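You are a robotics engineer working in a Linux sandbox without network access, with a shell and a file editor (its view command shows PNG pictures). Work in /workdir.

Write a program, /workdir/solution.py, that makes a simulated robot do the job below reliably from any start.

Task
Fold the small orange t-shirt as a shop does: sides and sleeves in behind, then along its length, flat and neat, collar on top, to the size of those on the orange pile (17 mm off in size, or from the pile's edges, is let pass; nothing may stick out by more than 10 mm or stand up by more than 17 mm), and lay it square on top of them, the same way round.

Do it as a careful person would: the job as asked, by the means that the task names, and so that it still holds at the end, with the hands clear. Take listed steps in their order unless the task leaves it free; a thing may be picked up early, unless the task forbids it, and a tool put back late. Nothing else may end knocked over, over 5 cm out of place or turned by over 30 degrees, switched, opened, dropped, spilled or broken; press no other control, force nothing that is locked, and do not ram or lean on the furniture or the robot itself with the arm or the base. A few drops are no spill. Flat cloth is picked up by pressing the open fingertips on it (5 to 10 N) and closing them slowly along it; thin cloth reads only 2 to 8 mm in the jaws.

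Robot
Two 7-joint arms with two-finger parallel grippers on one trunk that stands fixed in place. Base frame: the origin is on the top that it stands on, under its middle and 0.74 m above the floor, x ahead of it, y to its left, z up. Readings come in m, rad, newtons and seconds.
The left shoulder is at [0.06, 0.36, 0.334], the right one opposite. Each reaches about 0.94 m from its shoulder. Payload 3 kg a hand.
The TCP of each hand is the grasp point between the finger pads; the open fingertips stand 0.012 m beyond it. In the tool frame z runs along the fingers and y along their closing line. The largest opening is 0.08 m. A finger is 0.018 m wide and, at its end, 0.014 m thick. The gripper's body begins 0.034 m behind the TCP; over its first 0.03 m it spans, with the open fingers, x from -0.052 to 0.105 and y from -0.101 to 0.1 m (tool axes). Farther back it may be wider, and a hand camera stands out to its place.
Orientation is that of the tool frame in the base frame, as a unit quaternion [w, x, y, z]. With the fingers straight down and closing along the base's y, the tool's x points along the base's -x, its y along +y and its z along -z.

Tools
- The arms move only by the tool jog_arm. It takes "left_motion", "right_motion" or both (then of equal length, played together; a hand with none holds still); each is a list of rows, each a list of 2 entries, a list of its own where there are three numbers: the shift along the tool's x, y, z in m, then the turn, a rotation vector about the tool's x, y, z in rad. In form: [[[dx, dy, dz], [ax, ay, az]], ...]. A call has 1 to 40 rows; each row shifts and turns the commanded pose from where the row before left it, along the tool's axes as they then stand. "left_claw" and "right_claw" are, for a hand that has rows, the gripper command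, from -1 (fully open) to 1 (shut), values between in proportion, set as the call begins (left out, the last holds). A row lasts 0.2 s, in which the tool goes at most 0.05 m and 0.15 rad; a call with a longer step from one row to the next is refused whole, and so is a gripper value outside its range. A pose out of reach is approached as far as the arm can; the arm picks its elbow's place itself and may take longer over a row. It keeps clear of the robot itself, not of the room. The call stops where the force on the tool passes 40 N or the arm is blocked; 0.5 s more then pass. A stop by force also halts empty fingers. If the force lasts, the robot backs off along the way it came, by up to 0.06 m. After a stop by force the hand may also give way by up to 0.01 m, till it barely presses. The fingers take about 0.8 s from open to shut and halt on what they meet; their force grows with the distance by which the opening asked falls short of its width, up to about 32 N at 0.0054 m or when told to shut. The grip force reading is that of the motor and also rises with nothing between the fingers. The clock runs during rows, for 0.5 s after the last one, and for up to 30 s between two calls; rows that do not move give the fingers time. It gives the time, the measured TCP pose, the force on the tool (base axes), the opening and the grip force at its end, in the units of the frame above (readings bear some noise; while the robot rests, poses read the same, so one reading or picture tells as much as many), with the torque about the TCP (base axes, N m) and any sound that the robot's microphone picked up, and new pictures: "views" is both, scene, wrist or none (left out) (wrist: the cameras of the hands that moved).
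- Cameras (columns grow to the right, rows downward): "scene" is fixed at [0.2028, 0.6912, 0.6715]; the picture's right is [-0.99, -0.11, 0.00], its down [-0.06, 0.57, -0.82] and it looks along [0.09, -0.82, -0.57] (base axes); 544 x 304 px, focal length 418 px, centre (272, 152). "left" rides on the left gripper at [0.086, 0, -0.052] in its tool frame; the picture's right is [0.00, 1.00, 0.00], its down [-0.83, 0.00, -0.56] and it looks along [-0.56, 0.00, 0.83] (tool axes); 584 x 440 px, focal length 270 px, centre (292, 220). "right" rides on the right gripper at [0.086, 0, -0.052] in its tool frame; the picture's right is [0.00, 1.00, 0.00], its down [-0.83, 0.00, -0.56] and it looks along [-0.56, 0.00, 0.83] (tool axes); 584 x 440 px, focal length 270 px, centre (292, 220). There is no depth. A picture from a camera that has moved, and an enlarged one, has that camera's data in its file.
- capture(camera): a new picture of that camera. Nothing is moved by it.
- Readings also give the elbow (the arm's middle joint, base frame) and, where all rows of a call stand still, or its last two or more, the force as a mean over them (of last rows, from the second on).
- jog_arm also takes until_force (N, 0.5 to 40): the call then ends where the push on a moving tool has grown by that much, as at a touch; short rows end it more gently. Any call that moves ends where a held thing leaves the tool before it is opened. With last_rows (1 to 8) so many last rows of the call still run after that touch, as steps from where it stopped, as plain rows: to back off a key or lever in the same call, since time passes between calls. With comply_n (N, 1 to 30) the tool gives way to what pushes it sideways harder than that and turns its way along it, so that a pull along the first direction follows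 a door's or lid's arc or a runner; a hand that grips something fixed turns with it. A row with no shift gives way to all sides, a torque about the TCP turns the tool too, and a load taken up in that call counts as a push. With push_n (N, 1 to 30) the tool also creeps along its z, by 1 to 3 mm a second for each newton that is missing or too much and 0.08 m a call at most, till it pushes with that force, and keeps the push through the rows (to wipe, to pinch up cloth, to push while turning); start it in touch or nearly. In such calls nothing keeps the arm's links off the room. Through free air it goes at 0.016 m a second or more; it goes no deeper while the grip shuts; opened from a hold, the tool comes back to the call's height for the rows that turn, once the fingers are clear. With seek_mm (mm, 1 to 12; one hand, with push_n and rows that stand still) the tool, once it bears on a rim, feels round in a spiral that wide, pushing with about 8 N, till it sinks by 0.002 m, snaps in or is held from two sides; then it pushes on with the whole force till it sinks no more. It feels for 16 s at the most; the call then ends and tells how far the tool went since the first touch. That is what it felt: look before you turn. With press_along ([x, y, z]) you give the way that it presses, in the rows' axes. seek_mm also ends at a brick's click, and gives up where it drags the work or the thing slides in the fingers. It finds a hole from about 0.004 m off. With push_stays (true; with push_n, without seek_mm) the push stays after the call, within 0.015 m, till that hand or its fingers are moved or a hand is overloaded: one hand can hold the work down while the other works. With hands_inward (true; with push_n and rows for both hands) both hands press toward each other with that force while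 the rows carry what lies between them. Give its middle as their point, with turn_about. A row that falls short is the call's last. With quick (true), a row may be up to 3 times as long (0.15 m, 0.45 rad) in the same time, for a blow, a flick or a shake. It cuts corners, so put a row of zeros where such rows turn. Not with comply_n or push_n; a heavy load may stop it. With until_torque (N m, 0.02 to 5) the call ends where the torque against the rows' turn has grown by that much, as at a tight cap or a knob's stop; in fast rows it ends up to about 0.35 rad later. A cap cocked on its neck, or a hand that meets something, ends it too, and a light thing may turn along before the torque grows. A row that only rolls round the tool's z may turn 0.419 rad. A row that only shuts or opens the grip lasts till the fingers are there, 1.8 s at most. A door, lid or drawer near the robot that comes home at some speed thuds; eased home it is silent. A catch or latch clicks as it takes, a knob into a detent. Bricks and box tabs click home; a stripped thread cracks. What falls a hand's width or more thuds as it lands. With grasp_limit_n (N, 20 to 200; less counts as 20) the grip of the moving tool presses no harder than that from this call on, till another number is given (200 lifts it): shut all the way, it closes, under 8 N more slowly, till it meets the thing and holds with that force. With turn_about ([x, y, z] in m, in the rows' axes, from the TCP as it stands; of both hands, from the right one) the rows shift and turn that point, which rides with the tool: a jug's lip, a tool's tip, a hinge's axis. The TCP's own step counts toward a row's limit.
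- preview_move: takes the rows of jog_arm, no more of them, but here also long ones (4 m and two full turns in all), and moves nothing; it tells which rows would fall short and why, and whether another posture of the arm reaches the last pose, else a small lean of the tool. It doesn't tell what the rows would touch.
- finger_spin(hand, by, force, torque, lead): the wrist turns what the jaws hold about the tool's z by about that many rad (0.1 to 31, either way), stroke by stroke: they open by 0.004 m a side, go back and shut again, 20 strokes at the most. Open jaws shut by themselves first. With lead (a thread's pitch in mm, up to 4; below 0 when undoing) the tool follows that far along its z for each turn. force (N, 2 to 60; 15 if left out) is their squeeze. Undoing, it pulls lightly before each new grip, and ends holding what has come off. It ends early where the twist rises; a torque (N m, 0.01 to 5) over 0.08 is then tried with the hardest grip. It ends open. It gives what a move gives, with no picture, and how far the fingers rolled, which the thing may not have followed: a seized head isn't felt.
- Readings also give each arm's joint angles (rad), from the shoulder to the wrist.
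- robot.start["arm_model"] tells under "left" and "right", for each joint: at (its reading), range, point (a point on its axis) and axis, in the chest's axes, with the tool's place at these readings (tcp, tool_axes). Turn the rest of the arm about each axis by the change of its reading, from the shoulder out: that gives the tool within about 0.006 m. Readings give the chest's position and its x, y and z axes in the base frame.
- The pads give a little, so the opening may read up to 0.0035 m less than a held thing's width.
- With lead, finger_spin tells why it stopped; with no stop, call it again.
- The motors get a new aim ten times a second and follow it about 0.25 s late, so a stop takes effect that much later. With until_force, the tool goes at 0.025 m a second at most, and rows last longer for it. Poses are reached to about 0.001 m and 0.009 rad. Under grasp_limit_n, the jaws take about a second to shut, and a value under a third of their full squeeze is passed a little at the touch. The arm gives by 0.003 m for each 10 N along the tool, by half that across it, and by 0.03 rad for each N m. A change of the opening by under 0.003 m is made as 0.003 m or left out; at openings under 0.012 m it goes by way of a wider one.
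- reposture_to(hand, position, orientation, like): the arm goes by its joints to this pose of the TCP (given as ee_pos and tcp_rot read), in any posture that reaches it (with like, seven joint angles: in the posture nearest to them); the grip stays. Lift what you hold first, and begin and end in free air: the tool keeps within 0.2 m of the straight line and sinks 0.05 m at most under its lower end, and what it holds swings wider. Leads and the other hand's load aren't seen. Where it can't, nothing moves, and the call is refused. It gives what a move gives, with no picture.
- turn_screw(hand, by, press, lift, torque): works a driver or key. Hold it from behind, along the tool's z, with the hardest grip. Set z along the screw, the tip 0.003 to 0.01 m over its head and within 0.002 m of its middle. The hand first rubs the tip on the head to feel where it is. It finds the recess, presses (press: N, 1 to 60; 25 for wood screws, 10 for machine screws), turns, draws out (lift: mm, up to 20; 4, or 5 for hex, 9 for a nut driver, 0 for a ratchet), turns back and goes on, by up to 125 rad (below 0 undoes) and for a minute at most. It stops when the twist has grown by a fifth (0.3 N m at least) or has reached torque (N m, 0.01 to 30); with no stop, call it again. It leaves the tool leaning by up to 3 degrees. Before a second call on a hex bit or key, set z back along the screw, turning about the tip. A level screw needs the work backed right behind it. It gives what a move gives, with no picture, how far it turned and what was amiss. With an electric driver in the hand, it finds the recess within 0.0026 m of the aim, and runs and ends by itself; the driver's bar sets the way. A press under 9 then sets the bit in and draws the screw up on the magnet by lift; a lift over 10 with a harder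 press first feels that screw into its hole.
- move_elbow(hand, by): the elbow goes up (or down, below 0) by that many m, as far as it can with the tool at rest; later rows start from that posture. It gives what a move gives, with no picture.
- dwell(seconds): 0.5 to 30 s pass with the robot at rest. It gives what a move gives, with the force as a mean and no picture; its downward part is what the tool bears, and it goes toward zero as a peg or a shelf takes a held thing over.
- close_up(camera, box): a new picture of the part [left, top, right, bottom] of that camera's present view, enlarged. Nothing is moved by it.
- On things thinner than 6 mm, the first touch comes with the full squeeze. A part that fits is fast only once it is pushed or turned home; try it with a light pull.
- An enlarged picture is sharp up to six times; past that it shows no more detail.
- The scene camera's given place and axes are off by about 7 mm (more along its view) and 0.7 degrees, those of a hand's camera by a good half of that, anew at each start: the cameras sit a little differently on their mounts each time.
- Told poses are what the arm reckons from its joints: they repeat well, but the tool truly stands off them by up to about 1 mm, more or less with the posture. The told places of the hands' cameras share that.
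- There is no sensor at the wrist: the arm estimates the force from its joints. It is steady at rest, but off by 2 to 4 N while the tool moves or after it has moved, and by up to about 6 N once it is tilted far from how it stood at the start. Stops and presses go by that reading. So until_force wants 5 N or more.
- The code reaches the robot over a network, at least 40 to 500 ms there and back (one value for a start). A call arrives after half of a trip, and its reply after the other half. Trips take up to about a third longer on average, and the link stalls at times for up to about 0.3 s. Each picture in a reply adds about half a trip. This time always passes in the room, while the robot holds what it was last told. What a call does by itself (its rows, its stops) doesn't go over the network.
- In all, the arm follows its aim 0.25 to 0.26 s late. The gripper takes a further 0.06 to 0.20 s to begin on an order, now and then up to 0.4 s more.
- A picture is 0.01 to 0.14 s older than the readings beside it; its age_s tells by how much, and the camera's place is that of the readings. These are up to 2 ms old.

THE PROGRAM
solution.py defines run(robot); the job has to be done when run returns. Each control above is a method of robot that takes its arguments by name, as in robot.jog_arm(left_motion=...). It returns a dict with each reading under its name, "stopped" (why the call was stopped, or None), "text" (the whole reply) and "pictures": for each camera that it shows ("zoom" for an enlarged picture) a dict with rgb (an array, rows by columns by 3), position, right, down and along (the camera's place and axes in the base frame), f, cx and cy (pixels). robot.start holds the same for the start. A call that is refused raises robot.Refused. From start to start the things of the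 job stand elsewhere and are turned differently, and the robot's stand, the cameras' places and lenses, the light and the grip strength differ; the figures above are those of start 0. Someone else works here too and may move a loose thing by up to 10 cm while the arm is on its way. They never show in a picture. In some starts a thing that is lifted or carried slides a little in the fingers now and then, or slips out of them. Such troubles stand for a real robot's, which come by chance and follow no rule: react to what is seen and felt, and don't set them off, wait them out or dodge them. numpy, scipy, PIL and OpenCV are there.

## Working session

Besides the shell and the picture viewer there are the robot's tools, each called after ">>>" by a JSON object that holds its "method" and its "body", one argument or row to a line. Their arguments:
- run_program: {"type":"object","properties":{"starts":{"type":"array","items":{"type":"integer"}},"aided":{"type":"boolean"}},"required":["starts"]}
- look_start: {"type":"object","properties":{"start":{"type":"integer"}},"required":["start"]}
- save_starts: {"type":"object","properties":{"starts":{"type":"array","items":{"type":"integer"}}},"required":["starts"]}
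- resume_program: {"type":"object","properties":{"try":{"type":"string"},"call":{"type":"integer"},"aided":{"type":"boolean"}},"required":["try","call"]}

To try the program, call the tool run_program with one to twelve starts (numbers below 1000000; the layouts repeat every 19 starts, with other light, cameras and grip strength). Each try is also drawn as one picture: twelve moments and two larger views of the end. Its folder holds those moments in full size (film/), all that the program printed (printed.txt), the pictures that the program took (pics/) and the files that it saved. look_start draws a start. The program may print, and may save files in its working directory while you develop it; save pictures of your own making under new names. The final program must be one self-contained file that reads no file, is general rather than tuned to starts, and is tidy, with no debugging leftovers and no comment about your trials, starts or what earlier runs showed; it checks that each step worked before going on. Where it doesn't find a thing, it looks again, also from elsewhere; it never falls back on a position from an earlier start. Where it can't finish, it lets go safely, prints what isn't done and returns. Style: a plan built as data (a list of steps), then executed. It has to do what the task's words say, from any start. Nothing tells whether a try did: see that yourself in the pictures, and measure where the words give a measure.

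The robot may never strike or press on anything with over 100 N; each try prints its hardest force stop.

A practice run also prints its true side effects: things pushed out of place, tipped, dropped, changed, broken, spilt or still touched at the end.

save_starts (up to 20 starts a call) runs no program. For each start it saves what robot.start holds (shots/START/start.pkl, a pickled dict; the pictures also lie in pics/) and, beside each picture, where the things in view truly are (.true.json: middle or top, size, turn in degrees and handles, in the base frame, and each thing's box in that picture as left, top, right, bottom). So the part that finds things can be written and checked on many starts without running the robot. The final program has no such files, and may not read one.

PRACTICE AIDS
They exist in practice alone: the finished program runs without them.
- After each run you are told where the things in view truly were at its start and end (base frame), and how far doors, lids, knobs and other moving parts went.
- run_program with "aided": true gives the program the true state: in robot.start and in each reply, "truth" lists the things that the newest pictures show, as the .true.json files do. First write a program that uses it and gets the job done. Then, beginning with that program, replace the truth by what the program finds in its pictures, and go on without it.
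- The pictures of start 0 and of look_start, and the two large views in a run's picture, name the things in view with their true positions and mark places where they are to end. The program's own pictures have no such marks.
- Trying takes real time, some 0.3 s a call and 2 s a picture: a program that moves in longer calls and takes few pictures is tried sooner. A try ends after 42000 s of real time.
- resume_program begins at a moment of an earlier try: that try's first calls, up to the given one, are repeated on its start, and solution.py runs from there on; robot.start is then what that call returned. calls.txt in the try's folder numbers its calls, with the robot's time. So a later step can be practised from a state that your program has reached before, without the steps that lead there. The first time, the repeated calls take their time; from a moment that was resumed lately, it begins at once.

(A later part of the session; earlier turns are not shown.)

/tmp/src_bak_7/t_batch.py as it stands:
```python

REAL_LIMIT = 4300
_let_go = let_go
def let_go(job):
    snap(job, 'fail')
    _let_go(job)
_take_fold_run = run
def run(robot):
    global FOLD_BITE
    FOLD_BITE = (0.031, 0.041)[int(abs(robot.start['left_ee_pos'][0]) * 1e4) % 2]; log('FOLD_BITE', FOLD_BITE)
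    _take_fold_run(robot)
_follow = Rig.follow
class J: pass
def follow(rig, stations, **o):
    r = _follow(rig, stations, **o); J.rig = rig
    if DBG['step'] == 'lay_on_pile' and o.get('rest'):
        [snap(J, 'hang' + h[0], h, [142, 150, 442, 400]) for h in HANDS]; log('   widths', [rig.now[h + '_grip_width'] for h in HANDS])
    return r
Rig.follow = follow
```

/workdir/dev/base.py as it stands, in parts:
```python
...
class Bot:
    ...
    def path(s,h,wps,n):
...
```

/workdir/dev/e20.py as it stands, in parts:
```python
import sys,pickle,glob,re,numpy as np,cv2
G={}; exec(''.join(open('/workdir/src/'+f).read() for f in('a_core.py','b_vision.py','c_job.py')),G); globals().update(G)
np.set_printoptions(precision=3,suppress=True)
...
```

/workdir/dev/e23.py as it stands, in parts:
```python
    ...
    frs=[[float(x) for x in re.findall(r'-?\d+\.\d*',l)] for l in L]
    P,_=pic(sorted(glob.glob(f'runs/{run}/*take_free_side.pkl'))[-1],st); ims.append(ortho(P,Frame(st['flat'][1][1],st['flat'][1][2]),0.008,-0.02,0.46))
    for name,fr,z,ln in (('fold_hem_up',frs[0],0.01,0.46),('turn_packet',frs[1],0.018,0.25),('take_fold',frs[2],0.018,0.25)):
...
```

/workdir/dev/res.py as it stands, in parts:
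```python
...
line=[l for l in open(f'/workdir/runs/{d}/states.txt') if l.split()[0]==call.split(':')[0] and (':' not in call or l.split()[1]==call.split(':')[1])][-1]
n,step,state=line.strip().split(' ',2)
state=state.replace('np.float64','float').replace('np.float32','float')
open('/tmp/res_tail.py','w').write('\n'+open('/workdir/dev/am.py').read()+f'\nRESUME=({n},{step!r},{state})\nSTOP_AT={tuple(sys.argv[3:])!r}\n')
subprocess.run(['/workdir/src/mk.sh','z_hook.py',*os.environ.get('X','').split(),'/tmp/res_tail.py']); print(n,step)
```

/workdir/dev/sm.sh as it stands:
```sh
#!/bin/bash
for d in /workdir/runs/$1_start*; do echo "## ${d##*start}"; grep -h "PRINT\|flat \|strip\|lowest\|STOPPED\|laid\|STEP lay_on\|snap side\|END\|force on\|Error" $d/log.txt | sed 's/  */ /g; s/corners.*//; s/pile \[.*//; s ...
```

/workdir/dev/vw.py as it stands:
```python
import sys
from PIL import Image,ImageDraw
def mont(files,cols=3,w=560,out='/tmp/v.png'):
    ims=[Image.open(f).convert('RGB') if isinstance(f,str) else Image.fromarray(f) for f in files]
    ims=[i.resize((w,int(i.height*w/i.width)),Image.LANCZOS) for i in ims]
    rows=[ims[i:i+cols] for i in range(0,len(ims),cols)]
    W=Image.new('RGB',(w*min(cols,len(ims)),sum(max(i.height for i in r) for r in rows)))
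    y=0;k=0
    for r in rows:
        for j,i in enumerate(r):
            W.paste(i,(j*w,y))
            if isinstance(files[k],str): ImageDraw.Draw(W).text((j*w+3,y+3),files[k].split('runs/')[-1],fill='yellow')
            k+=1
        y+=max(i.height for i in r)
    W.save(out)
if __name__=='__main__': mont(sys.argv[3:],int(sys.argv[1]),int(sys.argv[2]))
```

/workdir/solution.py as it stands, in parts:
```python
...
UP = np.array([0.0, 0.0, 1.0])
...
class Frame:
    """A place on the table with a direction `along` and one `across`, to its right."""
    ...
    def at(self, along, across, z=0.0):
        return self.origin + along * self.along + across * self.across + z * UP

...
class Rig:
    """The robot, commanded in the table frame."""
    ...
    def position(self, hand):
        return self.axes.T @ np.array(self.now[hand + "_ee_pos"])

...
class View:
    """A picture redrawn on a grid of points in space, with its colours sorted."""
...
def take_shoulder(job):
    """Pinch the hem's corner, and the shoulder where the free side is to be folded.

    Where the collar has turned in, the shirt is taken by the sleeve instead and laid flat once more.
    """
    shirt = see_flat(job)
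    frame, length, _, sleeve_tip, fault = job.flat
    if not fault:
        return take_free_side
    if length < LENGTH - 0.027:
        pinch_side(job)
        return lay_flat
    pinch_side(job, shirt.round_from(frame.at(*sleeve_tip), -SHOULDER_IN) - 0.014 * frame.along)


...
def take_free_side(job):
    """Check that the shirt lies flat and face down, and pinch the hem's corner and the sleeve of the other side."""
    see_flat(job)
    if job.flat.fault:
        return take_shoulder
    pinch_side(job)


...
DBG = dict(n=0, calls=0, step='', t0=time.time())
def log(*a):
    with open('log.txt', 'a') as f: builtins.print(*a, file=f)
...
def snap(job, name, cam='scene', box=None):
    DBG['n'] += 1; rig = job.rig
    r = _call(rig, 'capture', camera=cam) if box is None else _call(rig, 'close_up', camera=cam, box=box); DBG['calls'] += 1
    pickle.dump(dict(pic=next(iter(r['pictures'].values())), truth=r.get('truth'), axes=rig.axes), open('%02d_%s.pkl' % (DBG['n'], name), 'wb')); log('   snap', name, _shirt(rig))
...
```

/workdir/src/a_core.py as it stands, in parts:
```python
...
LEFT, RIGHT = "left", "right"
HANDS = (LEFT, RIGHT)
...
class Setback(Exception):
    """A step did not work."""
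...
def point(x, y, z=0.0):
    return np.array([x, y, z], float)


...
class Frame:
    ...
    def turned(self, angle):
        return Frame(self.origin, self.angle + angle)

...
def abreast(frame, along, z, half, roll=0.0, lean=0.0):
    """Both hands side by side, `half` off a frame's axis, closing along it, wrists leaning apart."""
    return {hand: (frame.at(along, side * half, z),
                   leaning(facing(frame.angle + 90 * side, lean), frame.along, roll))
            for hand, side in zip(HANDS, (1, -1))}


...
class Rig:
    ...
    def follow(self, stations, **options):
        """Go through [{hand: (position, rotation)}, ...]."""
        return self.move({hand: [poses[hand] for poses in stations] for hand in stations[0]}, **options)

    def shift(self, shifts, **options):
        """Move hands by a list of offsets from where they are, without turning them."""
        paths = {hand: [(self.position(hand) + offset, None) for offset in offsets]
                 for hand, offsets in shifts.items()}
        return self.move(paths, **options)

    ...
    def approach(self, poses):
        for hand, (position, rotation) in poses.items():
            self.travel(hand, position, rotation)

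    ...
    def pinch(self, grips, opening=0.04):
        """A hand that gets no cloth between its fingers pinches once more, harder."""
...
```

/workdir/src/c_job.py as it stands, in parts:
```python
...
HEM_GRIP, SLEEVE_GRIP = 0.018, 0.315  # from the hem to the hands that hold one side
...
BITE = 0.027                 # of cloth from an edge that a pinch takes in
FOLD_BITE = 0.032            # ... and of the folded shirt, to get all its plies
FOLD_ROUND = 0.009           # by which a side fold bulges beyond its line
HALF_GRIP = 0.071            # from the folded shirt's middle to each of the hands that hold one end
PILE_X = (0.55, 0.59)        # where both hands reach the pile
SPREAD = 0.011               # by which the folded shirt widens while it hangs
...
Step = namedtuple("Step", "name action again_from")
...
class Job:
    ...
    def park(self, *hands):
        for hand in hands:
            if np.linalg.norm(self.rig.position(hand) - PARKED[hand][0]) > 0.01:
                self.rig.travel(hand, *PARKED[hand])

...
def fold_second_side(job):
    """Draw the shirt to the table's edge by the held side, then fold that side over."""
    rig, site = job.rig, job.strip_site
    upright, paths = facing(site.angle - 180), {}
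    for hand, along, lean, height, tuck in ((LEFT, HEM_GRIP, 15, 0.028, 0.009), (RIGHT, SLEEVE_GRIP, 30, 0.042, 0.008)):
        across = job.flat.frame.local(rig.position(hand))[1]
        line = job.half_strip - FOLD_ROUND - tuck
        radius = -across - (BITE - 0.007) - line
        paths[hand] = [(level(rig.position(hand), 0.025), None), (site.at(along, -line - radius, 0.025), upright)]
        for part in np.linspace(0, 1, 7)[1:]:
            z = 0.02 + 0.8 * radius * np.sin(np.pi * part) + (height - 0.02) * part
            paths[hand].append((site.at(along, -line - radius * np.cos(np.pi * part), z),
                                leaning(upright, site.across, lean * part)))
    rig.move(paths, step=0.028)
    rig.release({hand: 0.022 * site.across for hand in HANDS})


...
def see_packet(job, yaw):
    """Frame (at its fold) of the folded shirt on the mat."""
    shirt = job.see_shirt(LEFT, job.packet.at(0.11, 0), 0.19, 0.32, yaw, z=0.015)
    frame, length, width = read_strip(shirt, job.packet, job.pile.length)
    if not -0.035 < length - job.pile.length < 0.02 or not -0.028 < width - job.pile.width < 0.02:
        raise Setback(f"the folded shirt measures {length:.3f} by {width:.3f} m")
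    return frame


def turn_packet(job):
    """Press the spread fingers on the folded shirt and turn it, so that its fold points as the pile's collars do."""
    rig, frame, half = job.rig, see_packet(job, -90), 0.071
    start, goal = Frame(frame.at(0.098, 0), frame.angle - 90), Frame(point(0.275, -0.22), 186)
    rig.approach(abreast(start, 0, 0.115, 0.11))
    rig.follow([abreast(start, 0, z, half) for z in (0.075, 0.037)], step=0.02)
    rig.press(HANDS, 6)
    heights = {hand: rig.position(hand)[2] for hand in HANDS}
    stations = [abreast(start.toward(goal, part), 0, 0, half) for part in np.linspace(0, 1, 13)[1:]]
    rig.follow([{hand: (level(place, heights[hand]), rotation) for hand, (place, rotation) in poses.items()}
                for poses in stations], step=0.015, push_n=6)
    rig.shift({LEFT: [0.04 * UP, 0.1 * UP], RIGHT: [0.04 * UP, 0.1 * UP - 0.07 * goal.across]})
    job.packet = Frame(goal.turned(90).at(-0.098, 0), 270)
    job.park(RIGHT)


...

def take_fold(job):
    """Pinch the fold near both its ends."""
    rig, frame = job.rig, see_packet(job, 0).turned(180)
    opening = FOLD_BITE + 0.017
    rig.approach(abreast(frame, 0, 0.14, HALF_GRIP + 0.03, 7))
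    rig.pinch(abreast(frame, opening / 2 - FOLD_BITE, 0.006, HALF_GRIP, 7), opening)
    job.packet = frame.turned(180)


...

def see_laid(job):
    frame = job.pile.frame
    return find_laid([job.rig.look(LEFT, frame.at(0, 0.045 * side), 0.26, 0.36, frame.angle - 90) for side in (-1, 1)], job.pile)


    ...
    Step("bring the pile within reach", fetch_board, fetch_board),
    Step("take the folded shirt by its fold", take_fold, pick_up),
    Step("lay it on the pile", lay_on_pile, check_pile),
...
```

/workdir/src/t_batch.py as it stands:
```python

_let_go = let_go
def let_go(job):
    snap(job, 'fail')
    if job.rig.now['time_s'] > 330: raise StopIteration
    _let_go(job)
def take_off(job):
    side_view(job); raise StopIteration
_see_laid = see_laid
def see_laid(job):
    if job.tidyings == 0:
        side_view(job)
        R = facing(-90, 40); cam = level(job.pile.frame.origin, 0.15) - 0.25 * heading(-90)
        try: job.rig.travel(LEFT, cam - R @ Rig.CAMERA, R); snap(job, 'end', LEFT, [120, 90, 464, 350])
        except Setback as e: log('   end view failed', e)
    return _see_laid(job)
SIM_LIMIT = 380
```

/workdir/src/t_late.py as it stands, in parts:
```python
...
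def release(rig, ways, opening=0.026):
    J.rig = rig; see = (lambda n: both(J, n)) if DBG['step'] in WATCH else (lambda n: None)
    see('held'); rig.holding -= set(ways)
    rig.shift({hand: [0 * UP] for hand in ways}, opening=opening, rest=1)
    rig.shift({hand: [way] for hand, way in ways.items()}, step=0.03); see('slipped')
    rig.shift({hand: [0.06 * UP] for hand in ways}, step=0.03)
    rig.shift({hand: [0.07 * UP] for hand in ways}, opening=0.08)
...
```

View /tmp/v1.png

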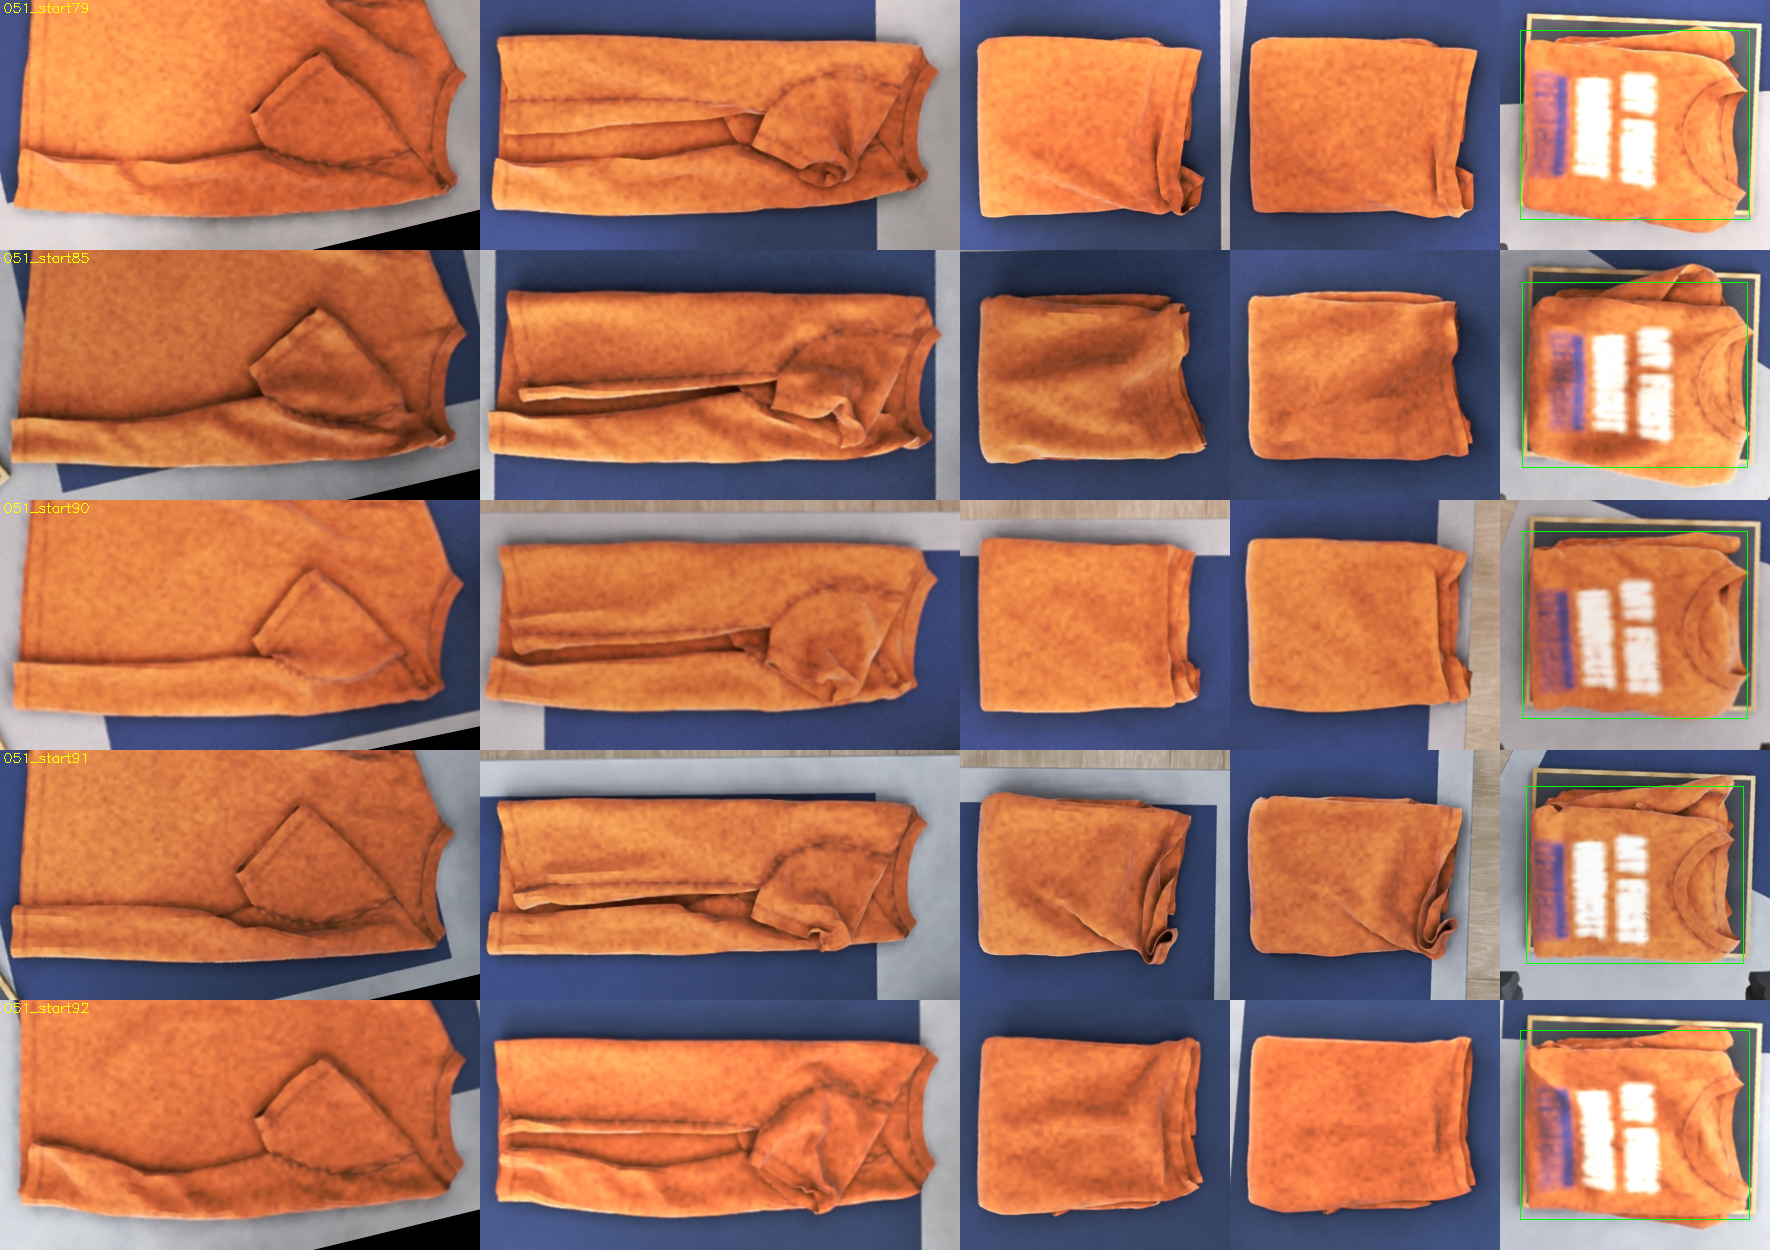

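View /tmp/v.png

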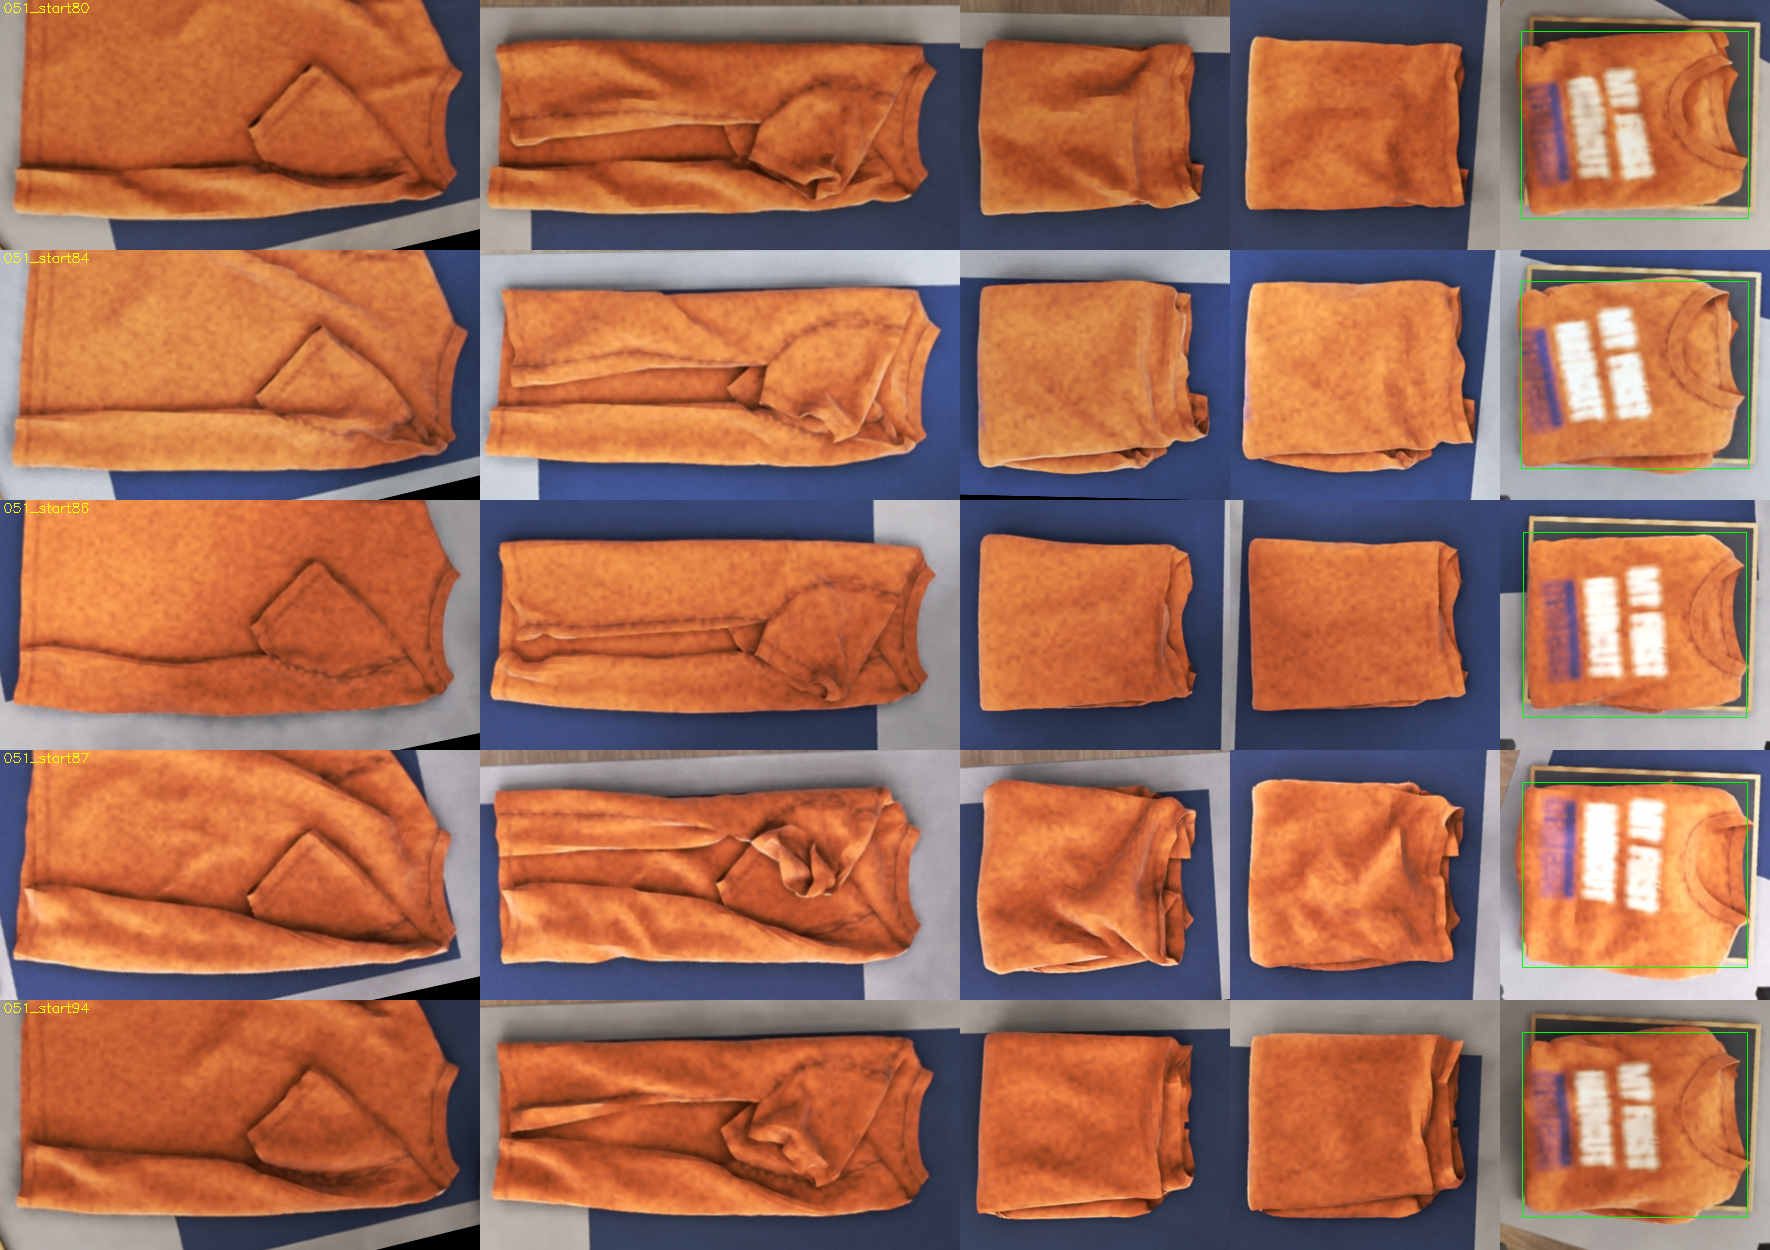

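```bash
cd /workdir; ls runs | sed 's/_start.*//' | uniq -c | tail -22 | paste -s; for r in 047 048 049 050; do d=$(ls -d runs/${r}_* | head -1); echo "== $d"; sed -n '/^def lay_folded/,/job.layings/p' $d/solution.py | grep -A7 "sweep = " ; done; cat dev/res.py; cat > dev/e24.py <<'E'
import sys; sys.path.insert(0,'/workdir/dev'); from e20 import *
from vw import mont
def ortho(P,fr,z,a0,a1,c0,c1,g=0.00125):
    ac,al=np.meshgrid(np.arange(c0,c1,g),np.arange(a0,a1,g),indexing='ij')
    return View(P,fr.at(al[...,None],ac[...,None])+z*UP).rgb.copy()
ims=[]
for run in sys.argv[1:]:
    run=run.split('/')[-1]
    for f in sorted(glob.glob(f'runs/{run}/*take_free_side.pkl')):
        st=state(run,'take_free_side'); P,_=pic(f,st); im=ortho(P,Frame(st['site'][1],st['site'][2]),0.008,-0.05,0.47,-0.29,0.15)
        y=int((0.29+0.088)/0.00125); cv2.line(im,(0,y),(999,y),(0,255,0)); cv2.putText(im,f[5:-19],(3,14),0,0.5,(255,255,0)); ims.append(im)
mont(ims,4,416)
E
python3 dev/e24.py runs/050_* runs/051_start{79,85,90,91}
```

```text
      1 030	      6 031	      6 032	      1 033	      1 034	      1 035	      1 036	      4 037	      1 038	      1 039	      1 040	      1 041	      1 042	      1 043	      1 044	      6 045	      6 046	      8 047	     12 048	     12 049	     12 050	     12 051
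== runs/047_start0
    sweep = [(0.47, 0.39), (0.41, 0.35), (0.28, 0.26, 8), (0.15, 0.16, 18), (0.06, 0.085, 22),
             (0.012, 0.045, 22), (0.004, 0.032, 22), (0.012, 0.022, 22, 0.374)]
    rig.follow([station(*row) for row in lift], step=0.04, rest=4)
    rig.follow([station(*row) for row in sweep], step=0.03)
    rig.release({LEFT: -0.012 * site.along, RIGHT: 0.012 * site.along})


def check_flat(job):
== runs/048_start19
    sweep = [(0.47, 0.39), (0.41, 0.35), (0.28, 0.26, 8), (0.15, 0.16, 18), (0.06, 0.085, 22),
             (0.012, 0.045, 22), (0.004, 0.032, 22), (0.012, 0.022, 22, 0.36)]
    rig.follow([station(*row) for row in lift], step=0.04, rest=4)
    rig.follow([station(*row) for row in sweep], step=0.03)
    rig.release({LEFT: -0.025 * site.along + 0.008 * UP, RIGHT: 0.012 * site.along})


def check_flat(job):
== runs/049_start38
    sweep = [((edge - 0.47, 0.43, 0), (edge - 0.47, 0.39, 0)), ((edge - 0.40, 0.39, 0), (edge - 0.41, 0.35, 0)),
             ((edge - 0.255, 0.29, 0), (edge - 0.28, 0.26, 8)), ((edge - 0.115, 0.185, 0), (edge - 0.15, 0.16, 18)),
             ((edge - 0.025, 0.115, 0), (edge - 0.06, 0.085, 22)), ((edge + 0.008, 0.082, 0), (edge - 0.018, 0.05, 22)),
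             ((edge + 0.013, 0.05, 0), (edge - 0.004, 0.034, 22)), ((edge - 0.007, 0.045, 3), (edge - 0.004, 0.03, 22)),
             ((hem_end + 0.01, 0.033, 6), (edge - 0.009, 0.024, 22), 0.39), ((hem_end, 0.024, 8), (edge - 0.012, 0.022, 22), 0.388)]
    rig.follow([station(*row) for row in lift], step=0.04, rest=4)
    rig.follow([station(*row) for row in sweep], step=0.03)
    rig.release({LEFT: -0.02 * site.across, RIGHT: 0.012 * site.along})
== runs/050_start57
    sweep = [((-0.47, 0.45, 0), (-0.47, 0.39, 0)), ((-0.395, 0.41, 0), (-0.41, 0.35, 0)),
             ((-0.243, 0.305, 0), (-0.28, 0.26, 8)), ((-0.098, 0.196, 0), (-0.15, 0.16, 18)),
             ((-0.005, 0.122, 0), (-0.06, 0.085, 22)), ((0.03, 0.086, 0), (-0.018, 0.05, 22)),
             ((0.022, 0.058, 0), (-0.004, 0.034, 22)), ((-0.012, 0.052, 3), (-0.004, 0.03, 22)),
             ((-0.062, 0.036, 6), (-0.009, 0.024, 22), 0.39), ((-0.075, 0.024, 8), (-0.012, 0.022, 22), 0.388)]
    rig.follow([station(*row) for row in lift], step=0.04, rest=4)
    rig.follow([station(*row) for row in sweep], step=0.03)
    rig.release({LEFT: -0.02 * site.across, RIGHT: 0.012 * site.along})
"usage: res.py run_dir call [stop_step ...]  -> dev build that resumes at that call"
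import sys,os,subprocess
d,call=sys.argv[1],sys.argv[2]
line=[l for l in open(f'/workdir/runs/{d}/states.txt') if l.split()[0]==call.split(':')[0] and (':' not in call or l.split()[1]==call.split(':')[1])][-1]
n,step,state=line.strip().split(' ',2)
state=state.replace('np.float64','float').replace('np.float32','float')
open('/tmp/res_tail.py','w').write('\n'+open('/workdir/dev/am.py').read()+f'\nRESUME=({n},{step!r},{state})\nSTOP_AT={tuple(sys.argv[3:])!r}\n')
subprocess.run(['/workdir/src/mk.sh','z_hook.py',*os.environ.get('X','').split(),'/tmp/res_tail.py']); print(n,step)
```

View /tmp/v.png

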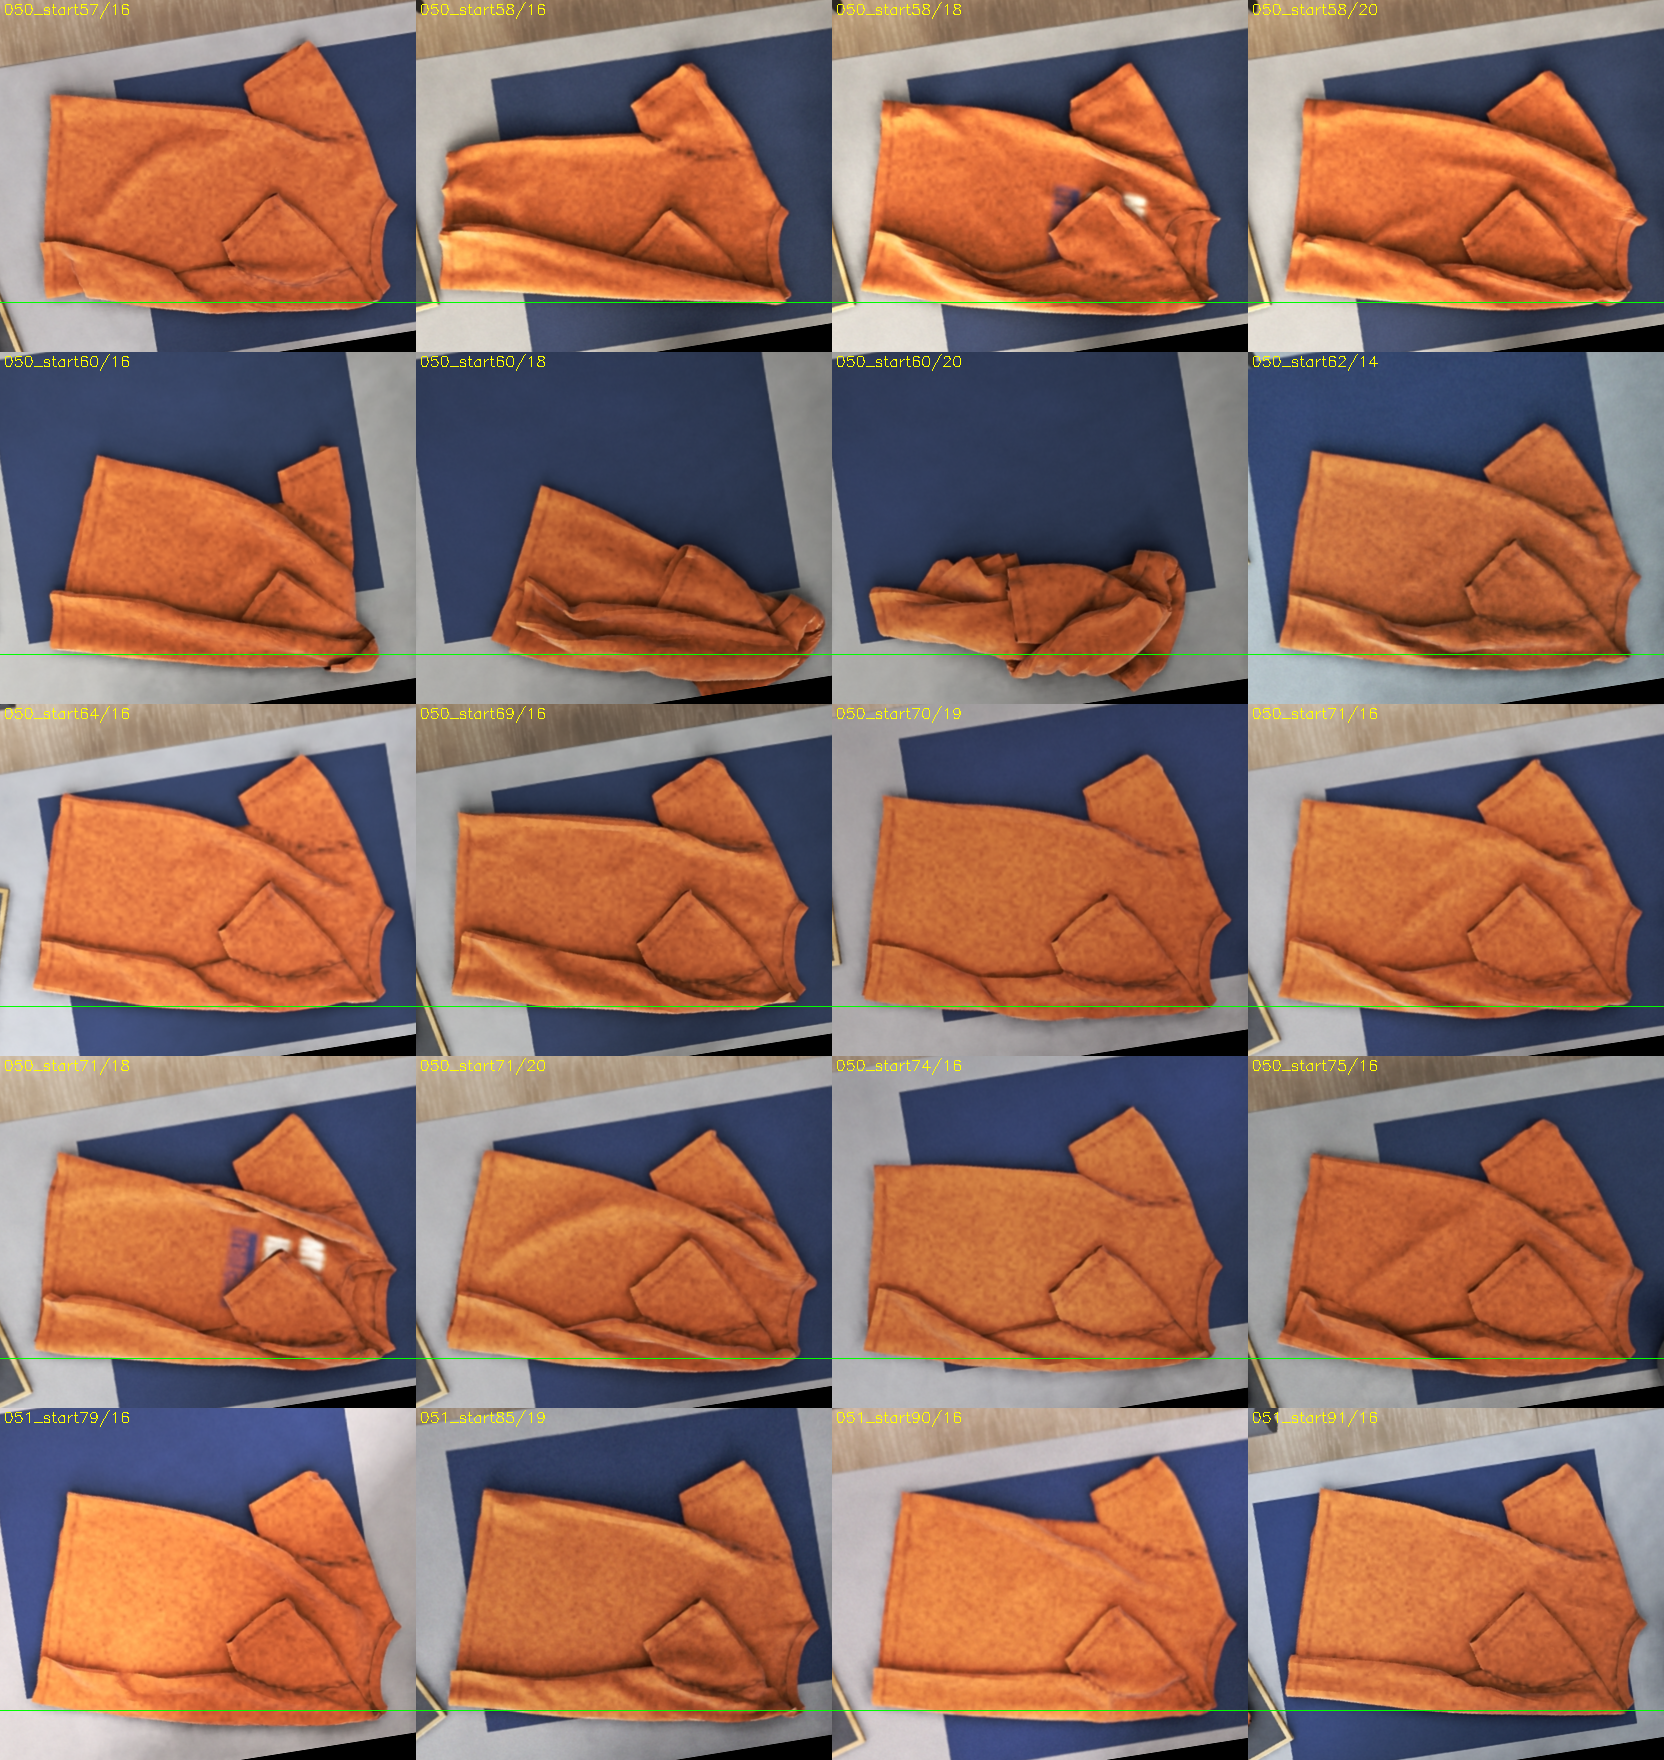

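```bash
cd /workdir; cp -r src /tmp/src_bak_8; for s in 79 85 90 91 92; do echo s$s; grep "STEP take_free\|STEP turn_p\|STEP take_fold\|STEP check_pile" runs/051_start$s/log.txt | head -4 | cut -c1-70 | paste -s; grep -o "'table_edge': [-0-9.]*" runs/051_start$s/states.txt | tail -1; done; cat > /tmp/p9.py <<'E'
def sub(f,old,new):
    p='/workdir/src/'+f; s=open(p).read(); assert s.count(old)==1,(old,s.count(old)); open(p,'w').write(s.replace(old,new))
c='c_job.py'
sub(c,"((LEFT, HEM_GRIP, 15, 0.028, 0.009), (RIGHT, SLEEVE_GRIP, 30, 0.042, 0.008))","((LEFT, HEM_GRIP, 15, 0.028, 0.003), (RIGHT, SLEEVE_GRIP, 30, 0.038, -0.004))")
sub(c,"rig.release({hand: 0.022 * site.across for hand in HANDS})","rig.release({LEFT: 0.03 * site.across, RIGHT: 0.036 * site.across})")
sub(c,'''    """Frame (at its fold) of the folded shirt on the mat."""''','''    """Frame (at its fold) and length of the folded shirt on the mat."""''')
sub(c,'''not -0.028 < width - job.pile.width < 0.02:
        raise Setback(f"the folded shirt measures {length:.3f} by {width:.3f} m")
    return frame
''','''not -0.03 < width - job.pile.width < 0.02:
        raise Setback(f"the folded shirt measures {length:.3f} by {width:.3f} m")
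    return frame, length
''')
sub(c,"rig, frame, half = job.rig, see_packet(job, -90), 0.071","rig, (frame, _), half = job.rig, see_packet(job, -90), 0.071")
sub(c,"Frame(point(0.275, -0.22), 186)","Frame(point(0.275, -0.2), 186)")
s=open('/workdir/src/'+c).read()
a,b=s.index('def take_fold(job)'),s.index('def see_laid(job)')
s=s[:a]+'''def take_open_end(job):
    """Pinch the shoulders with the hem that lies on them, so that the sides can't open while it hangs."""
    rig, (frame, length) = job.rig, see_packet(job, 0)
    job.packet = frame
    end, opening = Frame(frame.at(length, 0), frame.angle - 180), END_BITE + 0.016
    rig.approach(abreast(end, 0, 0.14, END_GRIP + 0.04, -8))
    rig.pinch(abreast(end, END_BITE - opening / 2, 0.004, END_GRIP, -8), opening)


def lay_on_pile(job):
    """Hang the shirt by that end and sweep it onto the pile, fold first, so that it turns face up."""
    rig, frame, pile = job.rig, job.packet.turned(-180), job.pile.frame
    end = job.pile.length / 2 - END_BITE - 0.004
    lift = [(0.185, 0.07), (0.15, 0.14), (0.1, 0.21), (0.08, 0.26)]
    sweep = [(0.205, 0.258), (0.173, 0.236), (0.111, 0.195), (0.058, 0.146), (0.02, 0.107), (0.0, 0.083)]
    rig.follow([abreast(frame, -back, z, END_GRIP) for back, z in lift]
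               + [abreast(Frame(frame.at(-0.1, 0.07), frame.angle), 0, 0.3, END_GRIP, lean=6),
                  abreast(pile, end - sweep[0][0], 0.305, END_GRIP, lean=13)], step=0.035, rest=4)
    job.on_pile, job.tidyings = True, 0
    rig.follow([abreast(pile, end - short, z, END_GRIP, lean=13) for short, z in sweep], step=0.02)
    rig.release({hand: (END_BITE + 0.01) * pile.along for hand in HANDS}, opening=0.03)
    rig.shift({RIGHT: [point(-0.15, -0.1)]})
    job.park(RIGHT)


'''+s[b:]
open('/workdir/src/'+c,'w').write(s)
sub(c,'Step("take the folded shirt by its fold", take_fold, pick_up)','Step("take the folded shirt by its open end", take_open_end, pick_up)')
sub(c,"FOLD_BITE = 0.032            # ... and of the folded shirt, to get all its plies","END_BITE = 0.036             # ... and of the folded shirt, to get all its plies")
sub(c,"PILE_X =","END_GRIP = 0.066\nPILE_X =")
E
python3 /tmp/p9.py; cat src/t_late.py | head -30; grep -n "0.071\|HALF_GRIP" src/c_job.py | cut -c1-140; grep -n "lean=" src/c_job.py | cut -c1-160
```

```text
s79
STEP take_free_side call 90 t=175 real 1790	STEP turn_packet call 119 t=239 real 2531	STEP take_fold call 139 t=282 real 2751	STEP check_pile call 155 t=317 real 3205
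'table_edge': -0.4979999999999999
s85
STEP take_free_side call 102 t=222 real 2311	STEP turn_packet call 131 t=287 real 2793	STEP take_fold call 151 t=334 real 3107	STEP check_pile call 167 t=371 real 3462
'table_edge': -0.44799999999999984
s90
STEP take_free_side call 93 t=190 real 2240	STEP turn_packet call 122 t=254 real 2763	STEP take_fold call 142 t=298 real 2973	STEP check_pile call 158 t=337 real 3401
'table_edge': -0.34999999999999976
s91
STEP take_free_side call 90 t=178 real 1771	STEP turn_packet call 119 t=243 real 2466	STEP take_fold call 139 t=288 real 2656	STEP check_pile call 155 t=328 real 3138
'table_edge': -0.34599999999999975
s92
STEP take_free_side call 90 t=184 real 2110	STEP turn_packet call 119 t=244 real 2620	STEP take_fold call 139 t=287 real 2786	STEP check_pile call 155 t=325 real 3268
'table_edge': -0.4979999999999999

def both(job, name):
    for h in HANDS: snap(job, name + h[0], h, [112, 150, 472, 420])
    log('   widths', [job.rig.now[h + '_grip_width'] for h in HANDS], job.rig.position(LEFT), job.rig.position(RIGHT))
def let_go(job):
    snap(job, 'fail'); raise StopIteration
class J: pass
WATCH = ('lay_on_pile', 'take_fold')
_shift, _grip = Rig.shift, Rig.grip
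def release(rig, ways, opening=0.026):
    J.rig = rig; see = (lambda n: both(J, n)) if DBG['step'] in WATCH else (lambda n: None)
    see('held'); rig.holding -= set(ways)
    rig.shift({hand: [0 * UP] for hand in ways}, opening=opening, rest=1)
    rig.shift({hand: [way] for hand, way in ways.items()}, step=0.03); see('slipped')
    rig.shift({hand: [0.06 * UP] for hand in ways}, step=0.03)
    rig.shift({hand: [0.07 * UP] for hand in ways}, opening=0.08)
Rig.release = release
def grip(rig, *a, **k):
    _grip(rig, *a, **k); J.rig = rig
    if DBG['step'] in WATCH: both(J, 'pinched')
Rig.grip = grip
16:HALF_GRIP = 0.071            # from the folded shirt's middle to each of the hands that hold one end
484:    rig.pinch(abreast(frame, 0.012, 0.002, HALF_GRIP, -6), opening=0.048)
486:    rig.follow([abreast(frame, 0.012, 0.032, HALF_GRIP), abreast(drawn, 0.012, 0.032, HALF_GRIP)]
488:                          HALF_GRIP, lean=4 + 6 * part) for part in np.linspace(0, 1, 9)[1:]], step=0.032)
505:    rig, (frame, _), half = job.rig, see_packet(job, -90), 0.071
488:                          HALF_GRIP, lean=4 + 6 * part) for part in np.linspace(0, 1, 9)[1:]], step=0.032)
546:               + [abreast(Frame(frame.at(-0.1, 0.07), frame.angle), 0, 0.3, END_GRIP, lean=6),
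547:                  abreast(pile, end - sweep[0][0], 0.305, END_GRIP, lean=13)], step=0.035, rest=4)
549:    rig.follow([abreast(pile, end - short, z, END_GRIP, lean=13) for short, z in sweep], step=0.02)
```

```bash
cd /workdir; cat > /tmp/sub.py <<'E'
def sub(f,old,new):
    p='/workdir/src/'+f; s=open(p).read(); assert s.count(old)==1,(old,s.count(old)); open(p,'w').write(s.replace(old,new))
c='c_job.py'
E
python3 - <<'E'
exec(open('/tmp/sub.py').read())
sub(c,"rig.pinch(abreast(end, END_BITE - opening / 2, 0.004, END_GRIP, -8), opening)","rig.pinch(abreast(end, END_BITE - opening / 2, 0.004, END_GRIP, -8, 5), opening)")
sub(c,"abreast(frame, -back, z, END_GRIP) for","abreast(frame, -back, z, END_GRIP, lean=5) for")
E
cat > src/t_b.py <<'E'

_follow = Rig.follow
class J: pass
def follow(rig, stations, **o):
    J.rig = rig
    if DBG['step'] == 'lay_on_pile' and o.get('rest'):
        for h in HANDS: snap(J, 'pinched' + h[0], h, [112, 150, 472, 420])
    r = _follow(rig, stations, **o)
    if DBG['step'] == 'lay_on_pile':
        snap(J, 'scene'); snap(J, 'heldL', LEFT); log('   widths', [rig.now[h + '_grip_width'] for h in HANDS], rig.position(LEFT), rig.position(RIGHT))
    return r
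Rig.follow = follow
def let_go(job):
    snap(job, 'fail'); raise StopIteration
def tuck_in(job, *a): raise StopIteration
pat_down = tuck_in
E
X="t_batch.py t_b.py" python3 dev/res.py 051_start79 90:take_free_side return_board; python3 -c "
import ast;ast.parse(open('/workdir/solution.py').read())"
```

```text
90 take_free_side
```

>>> {"method": "resume_program", "body": {
  "try": "051_start79",
  "call": 90,
  "aided": true
}}

```text
start 79: the program ran to its end; ended at 336 s after 85 calls; force stops 0; side effects: none; picture: runs/052_start79/film.png
truly, at the start (base frame, m): small orange t-shirt middle [0.41, 0.063, 0.022], its own corners (two of the hem, then the upper outer ends) [[0.465, 0.068, 0.003], [0.404, 0.059, 0.002], [0.401, 0.133, 0.001], [0.411, -0.06, 0.002]], the middle of its top edge [0.355, 0.046, 0.002], 21% lying open; folded orange t-shirt middle [0.593, 0.224, 0.037], turned 37.0 degrees; folded orange t-shirt middle [0.588, 0.234, 0.016], turned 35.0 degrees; shirt board middle [0.586, 0.225, 0.003], turned 36.0 degrees
truly, at the end (base frame, m): small orange t-shirt middle [0.586, 0.155, 0.051], its own corners (two of the hem, then the upper outer ends) [[0.486, 0.234, 0.054], [0.639, 0.309, 0.058], [0.544, 0.121, 0.041], [0.631, 0.088, 0.053]], the middle of its top edge [0.517, 0.043, 0.002], 36% lying open
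```

```bash
cd /workdir; cut -c1-230 runs/052_start79/log.txt | sed 's/corners.*//'; ls runs/052_start79; python3 dev/v2.py 4 420 $(ls runs/052_start79/*.pkl | grep -v "fetch_board\|take_free")
```

```text
STEP take_free_side call 90 t=175 real 833
   pic 01_take_free_side open 0.74 top 0.028 
   flat [ 0.522 -0.174  0.   ] 166.3 [ 0.021 -0.179] [ 0.323 -0.232] len 0.437 seam [-0.186  0.092  0.002] 
   pinch {'l': (array([ 0.443, -0.332,  0.   ]), -14, 'z0.0173'), 'r': (array([ 0.161, -0.316,  0.   ]), -14, 'z0.0153')}
   touch 99 ('l', array([ 0.444, -0.331,  0.017]), 0.002, [-1.9, 2.2, 5.8]) ('r', array([ 0.161, -0.317,  0.015]), 0.0028, [-2.2, -2.2, 8.3]) gap 0.283
STEP fold_second_side call 99 t=191 real 872 ('l', 0.002) ('r', 0.0028)
STEP fold_hem_up call 104 t=201 real 940
   pic 02_fold_hem_up open 0.51 top 0.032 
   strip [ 0.482 -0.277  0.   ] 179.4 [0.431 0.181]
   pinch {'l': (array([ 0.471, -0.206,  0.002]), -91, 'z0.0195'), 'r': (array([ 0.469, -0.348,  0.002]), 89, 'z0.0162')}
   touch 113 ('l', array([ 0.471, -0.206,  0.02 ]), 0.0028, [-1.1, -0.7, 6.0]) ('r', array([ 0.469, -0.347,  0.015]), 0.005, [0.3, 0.3, 5.6]) gap 0.142
STEP turn_packet call 119 t=230 real 1059
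   pic 03_turn_packet open 0.28 top 0.040 
   strip [ 0.352 -0.29   0.   ] 181.3 [0.215 0.194]
STEP fetch_board call 128 t=249 real 1153
   pic 04_fetch_board open 0.28 top 0.034 
   touch 133 ('l', array([ 0.843, -0.253,  0.016]), 0.08, [1.5, 0.0, 0.2]) gap 0.884
   pic 05_fetch_board open 0.28 top 0.034 
   pic 06_fetch_board open 0.28 top 0.034 
STEP take_open_end call 139 t=273 real 1184
   pic 07_take_open_end open 0.28 top 0.034 
   strip [ 0.269 -0.103  0.   ] 273.8 [0.219 0.197]
   pinch {'l': (array([ 0.349, -0.307,  0.004]), -176, 'z0.0210'), 'r': (array([ 0.217, -0.315,  0.004]), 4, 'z0.0219')}
   touch 147 ('l', array([ 0.349, -0.306,  0.021]), 0.0032, [-2.8, 1.2, 5.9]) ('r', array([ 0.218, -0.314,  0.018]), 0.0024, [1.6, -1.3, 4.0]) gap 0.131
STEP lay_on_pile call 147 t=288 real 1236 ('l', 0.0032) ('r', 0.0024)
   snap pinchedl open 0.29 top 0.034 
   snap pinchedr open 0.29 top 0.034 
   snap scene open 0.22 top 0.304 
   snap heldL open 0.22 top 0.304 
   widths [0.0031, 0.0023] [ 0.639 -0.406  0.302] [ 0.508 -0.398  0.302]
   snap scene open 0.32 top 0.096 
   snap heldL open 0.32 top 0.096 
   widths [0.0032, 0.0023] [ 0.651 -0.203  0.083] [ 0.517 -0.194  0.083]
STEP check_pile call 161 t=310 real 1396
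   snap side open 0.36 top 0.095 
   snap end open 0.36 top 0.095 
   pic 16_check_pile open 0.36 top 0.095 
   pic 17_check_pile open 0.36 top 0.095 
   laid [0.02  0.001] [-0.018  0.077  0.029  0.002] summit [-0.064 -0.068] 0.103 up False pile [ 0.58  -0.272  0.   ] 87 [0.229 0.189]
   snap side open 0.36 top 0.095 
STOPPED
END real 1427
01_take_free_side.pkl
02_fold_hem_up.pkl
03_turn_packet.pkl
04_fetch_board.pkl
05_fetch_board.pkl
06_fetch_board.pkl
07_take_open_end.pkl
08_pinchedl.pkl
09_pinchedr.pkl
10_scene.pkl
11_heldL.pkl
12_scene.pkl
13_heldL.pkl
14_side.pkl
15_end.pkl
16_check_pile.pkl
17_check_pile.pkl
18_side.pkl
calls.txt
film
film.png
log.txt
pics
poses.txt
printed.txt
solution.py
states.txt
```

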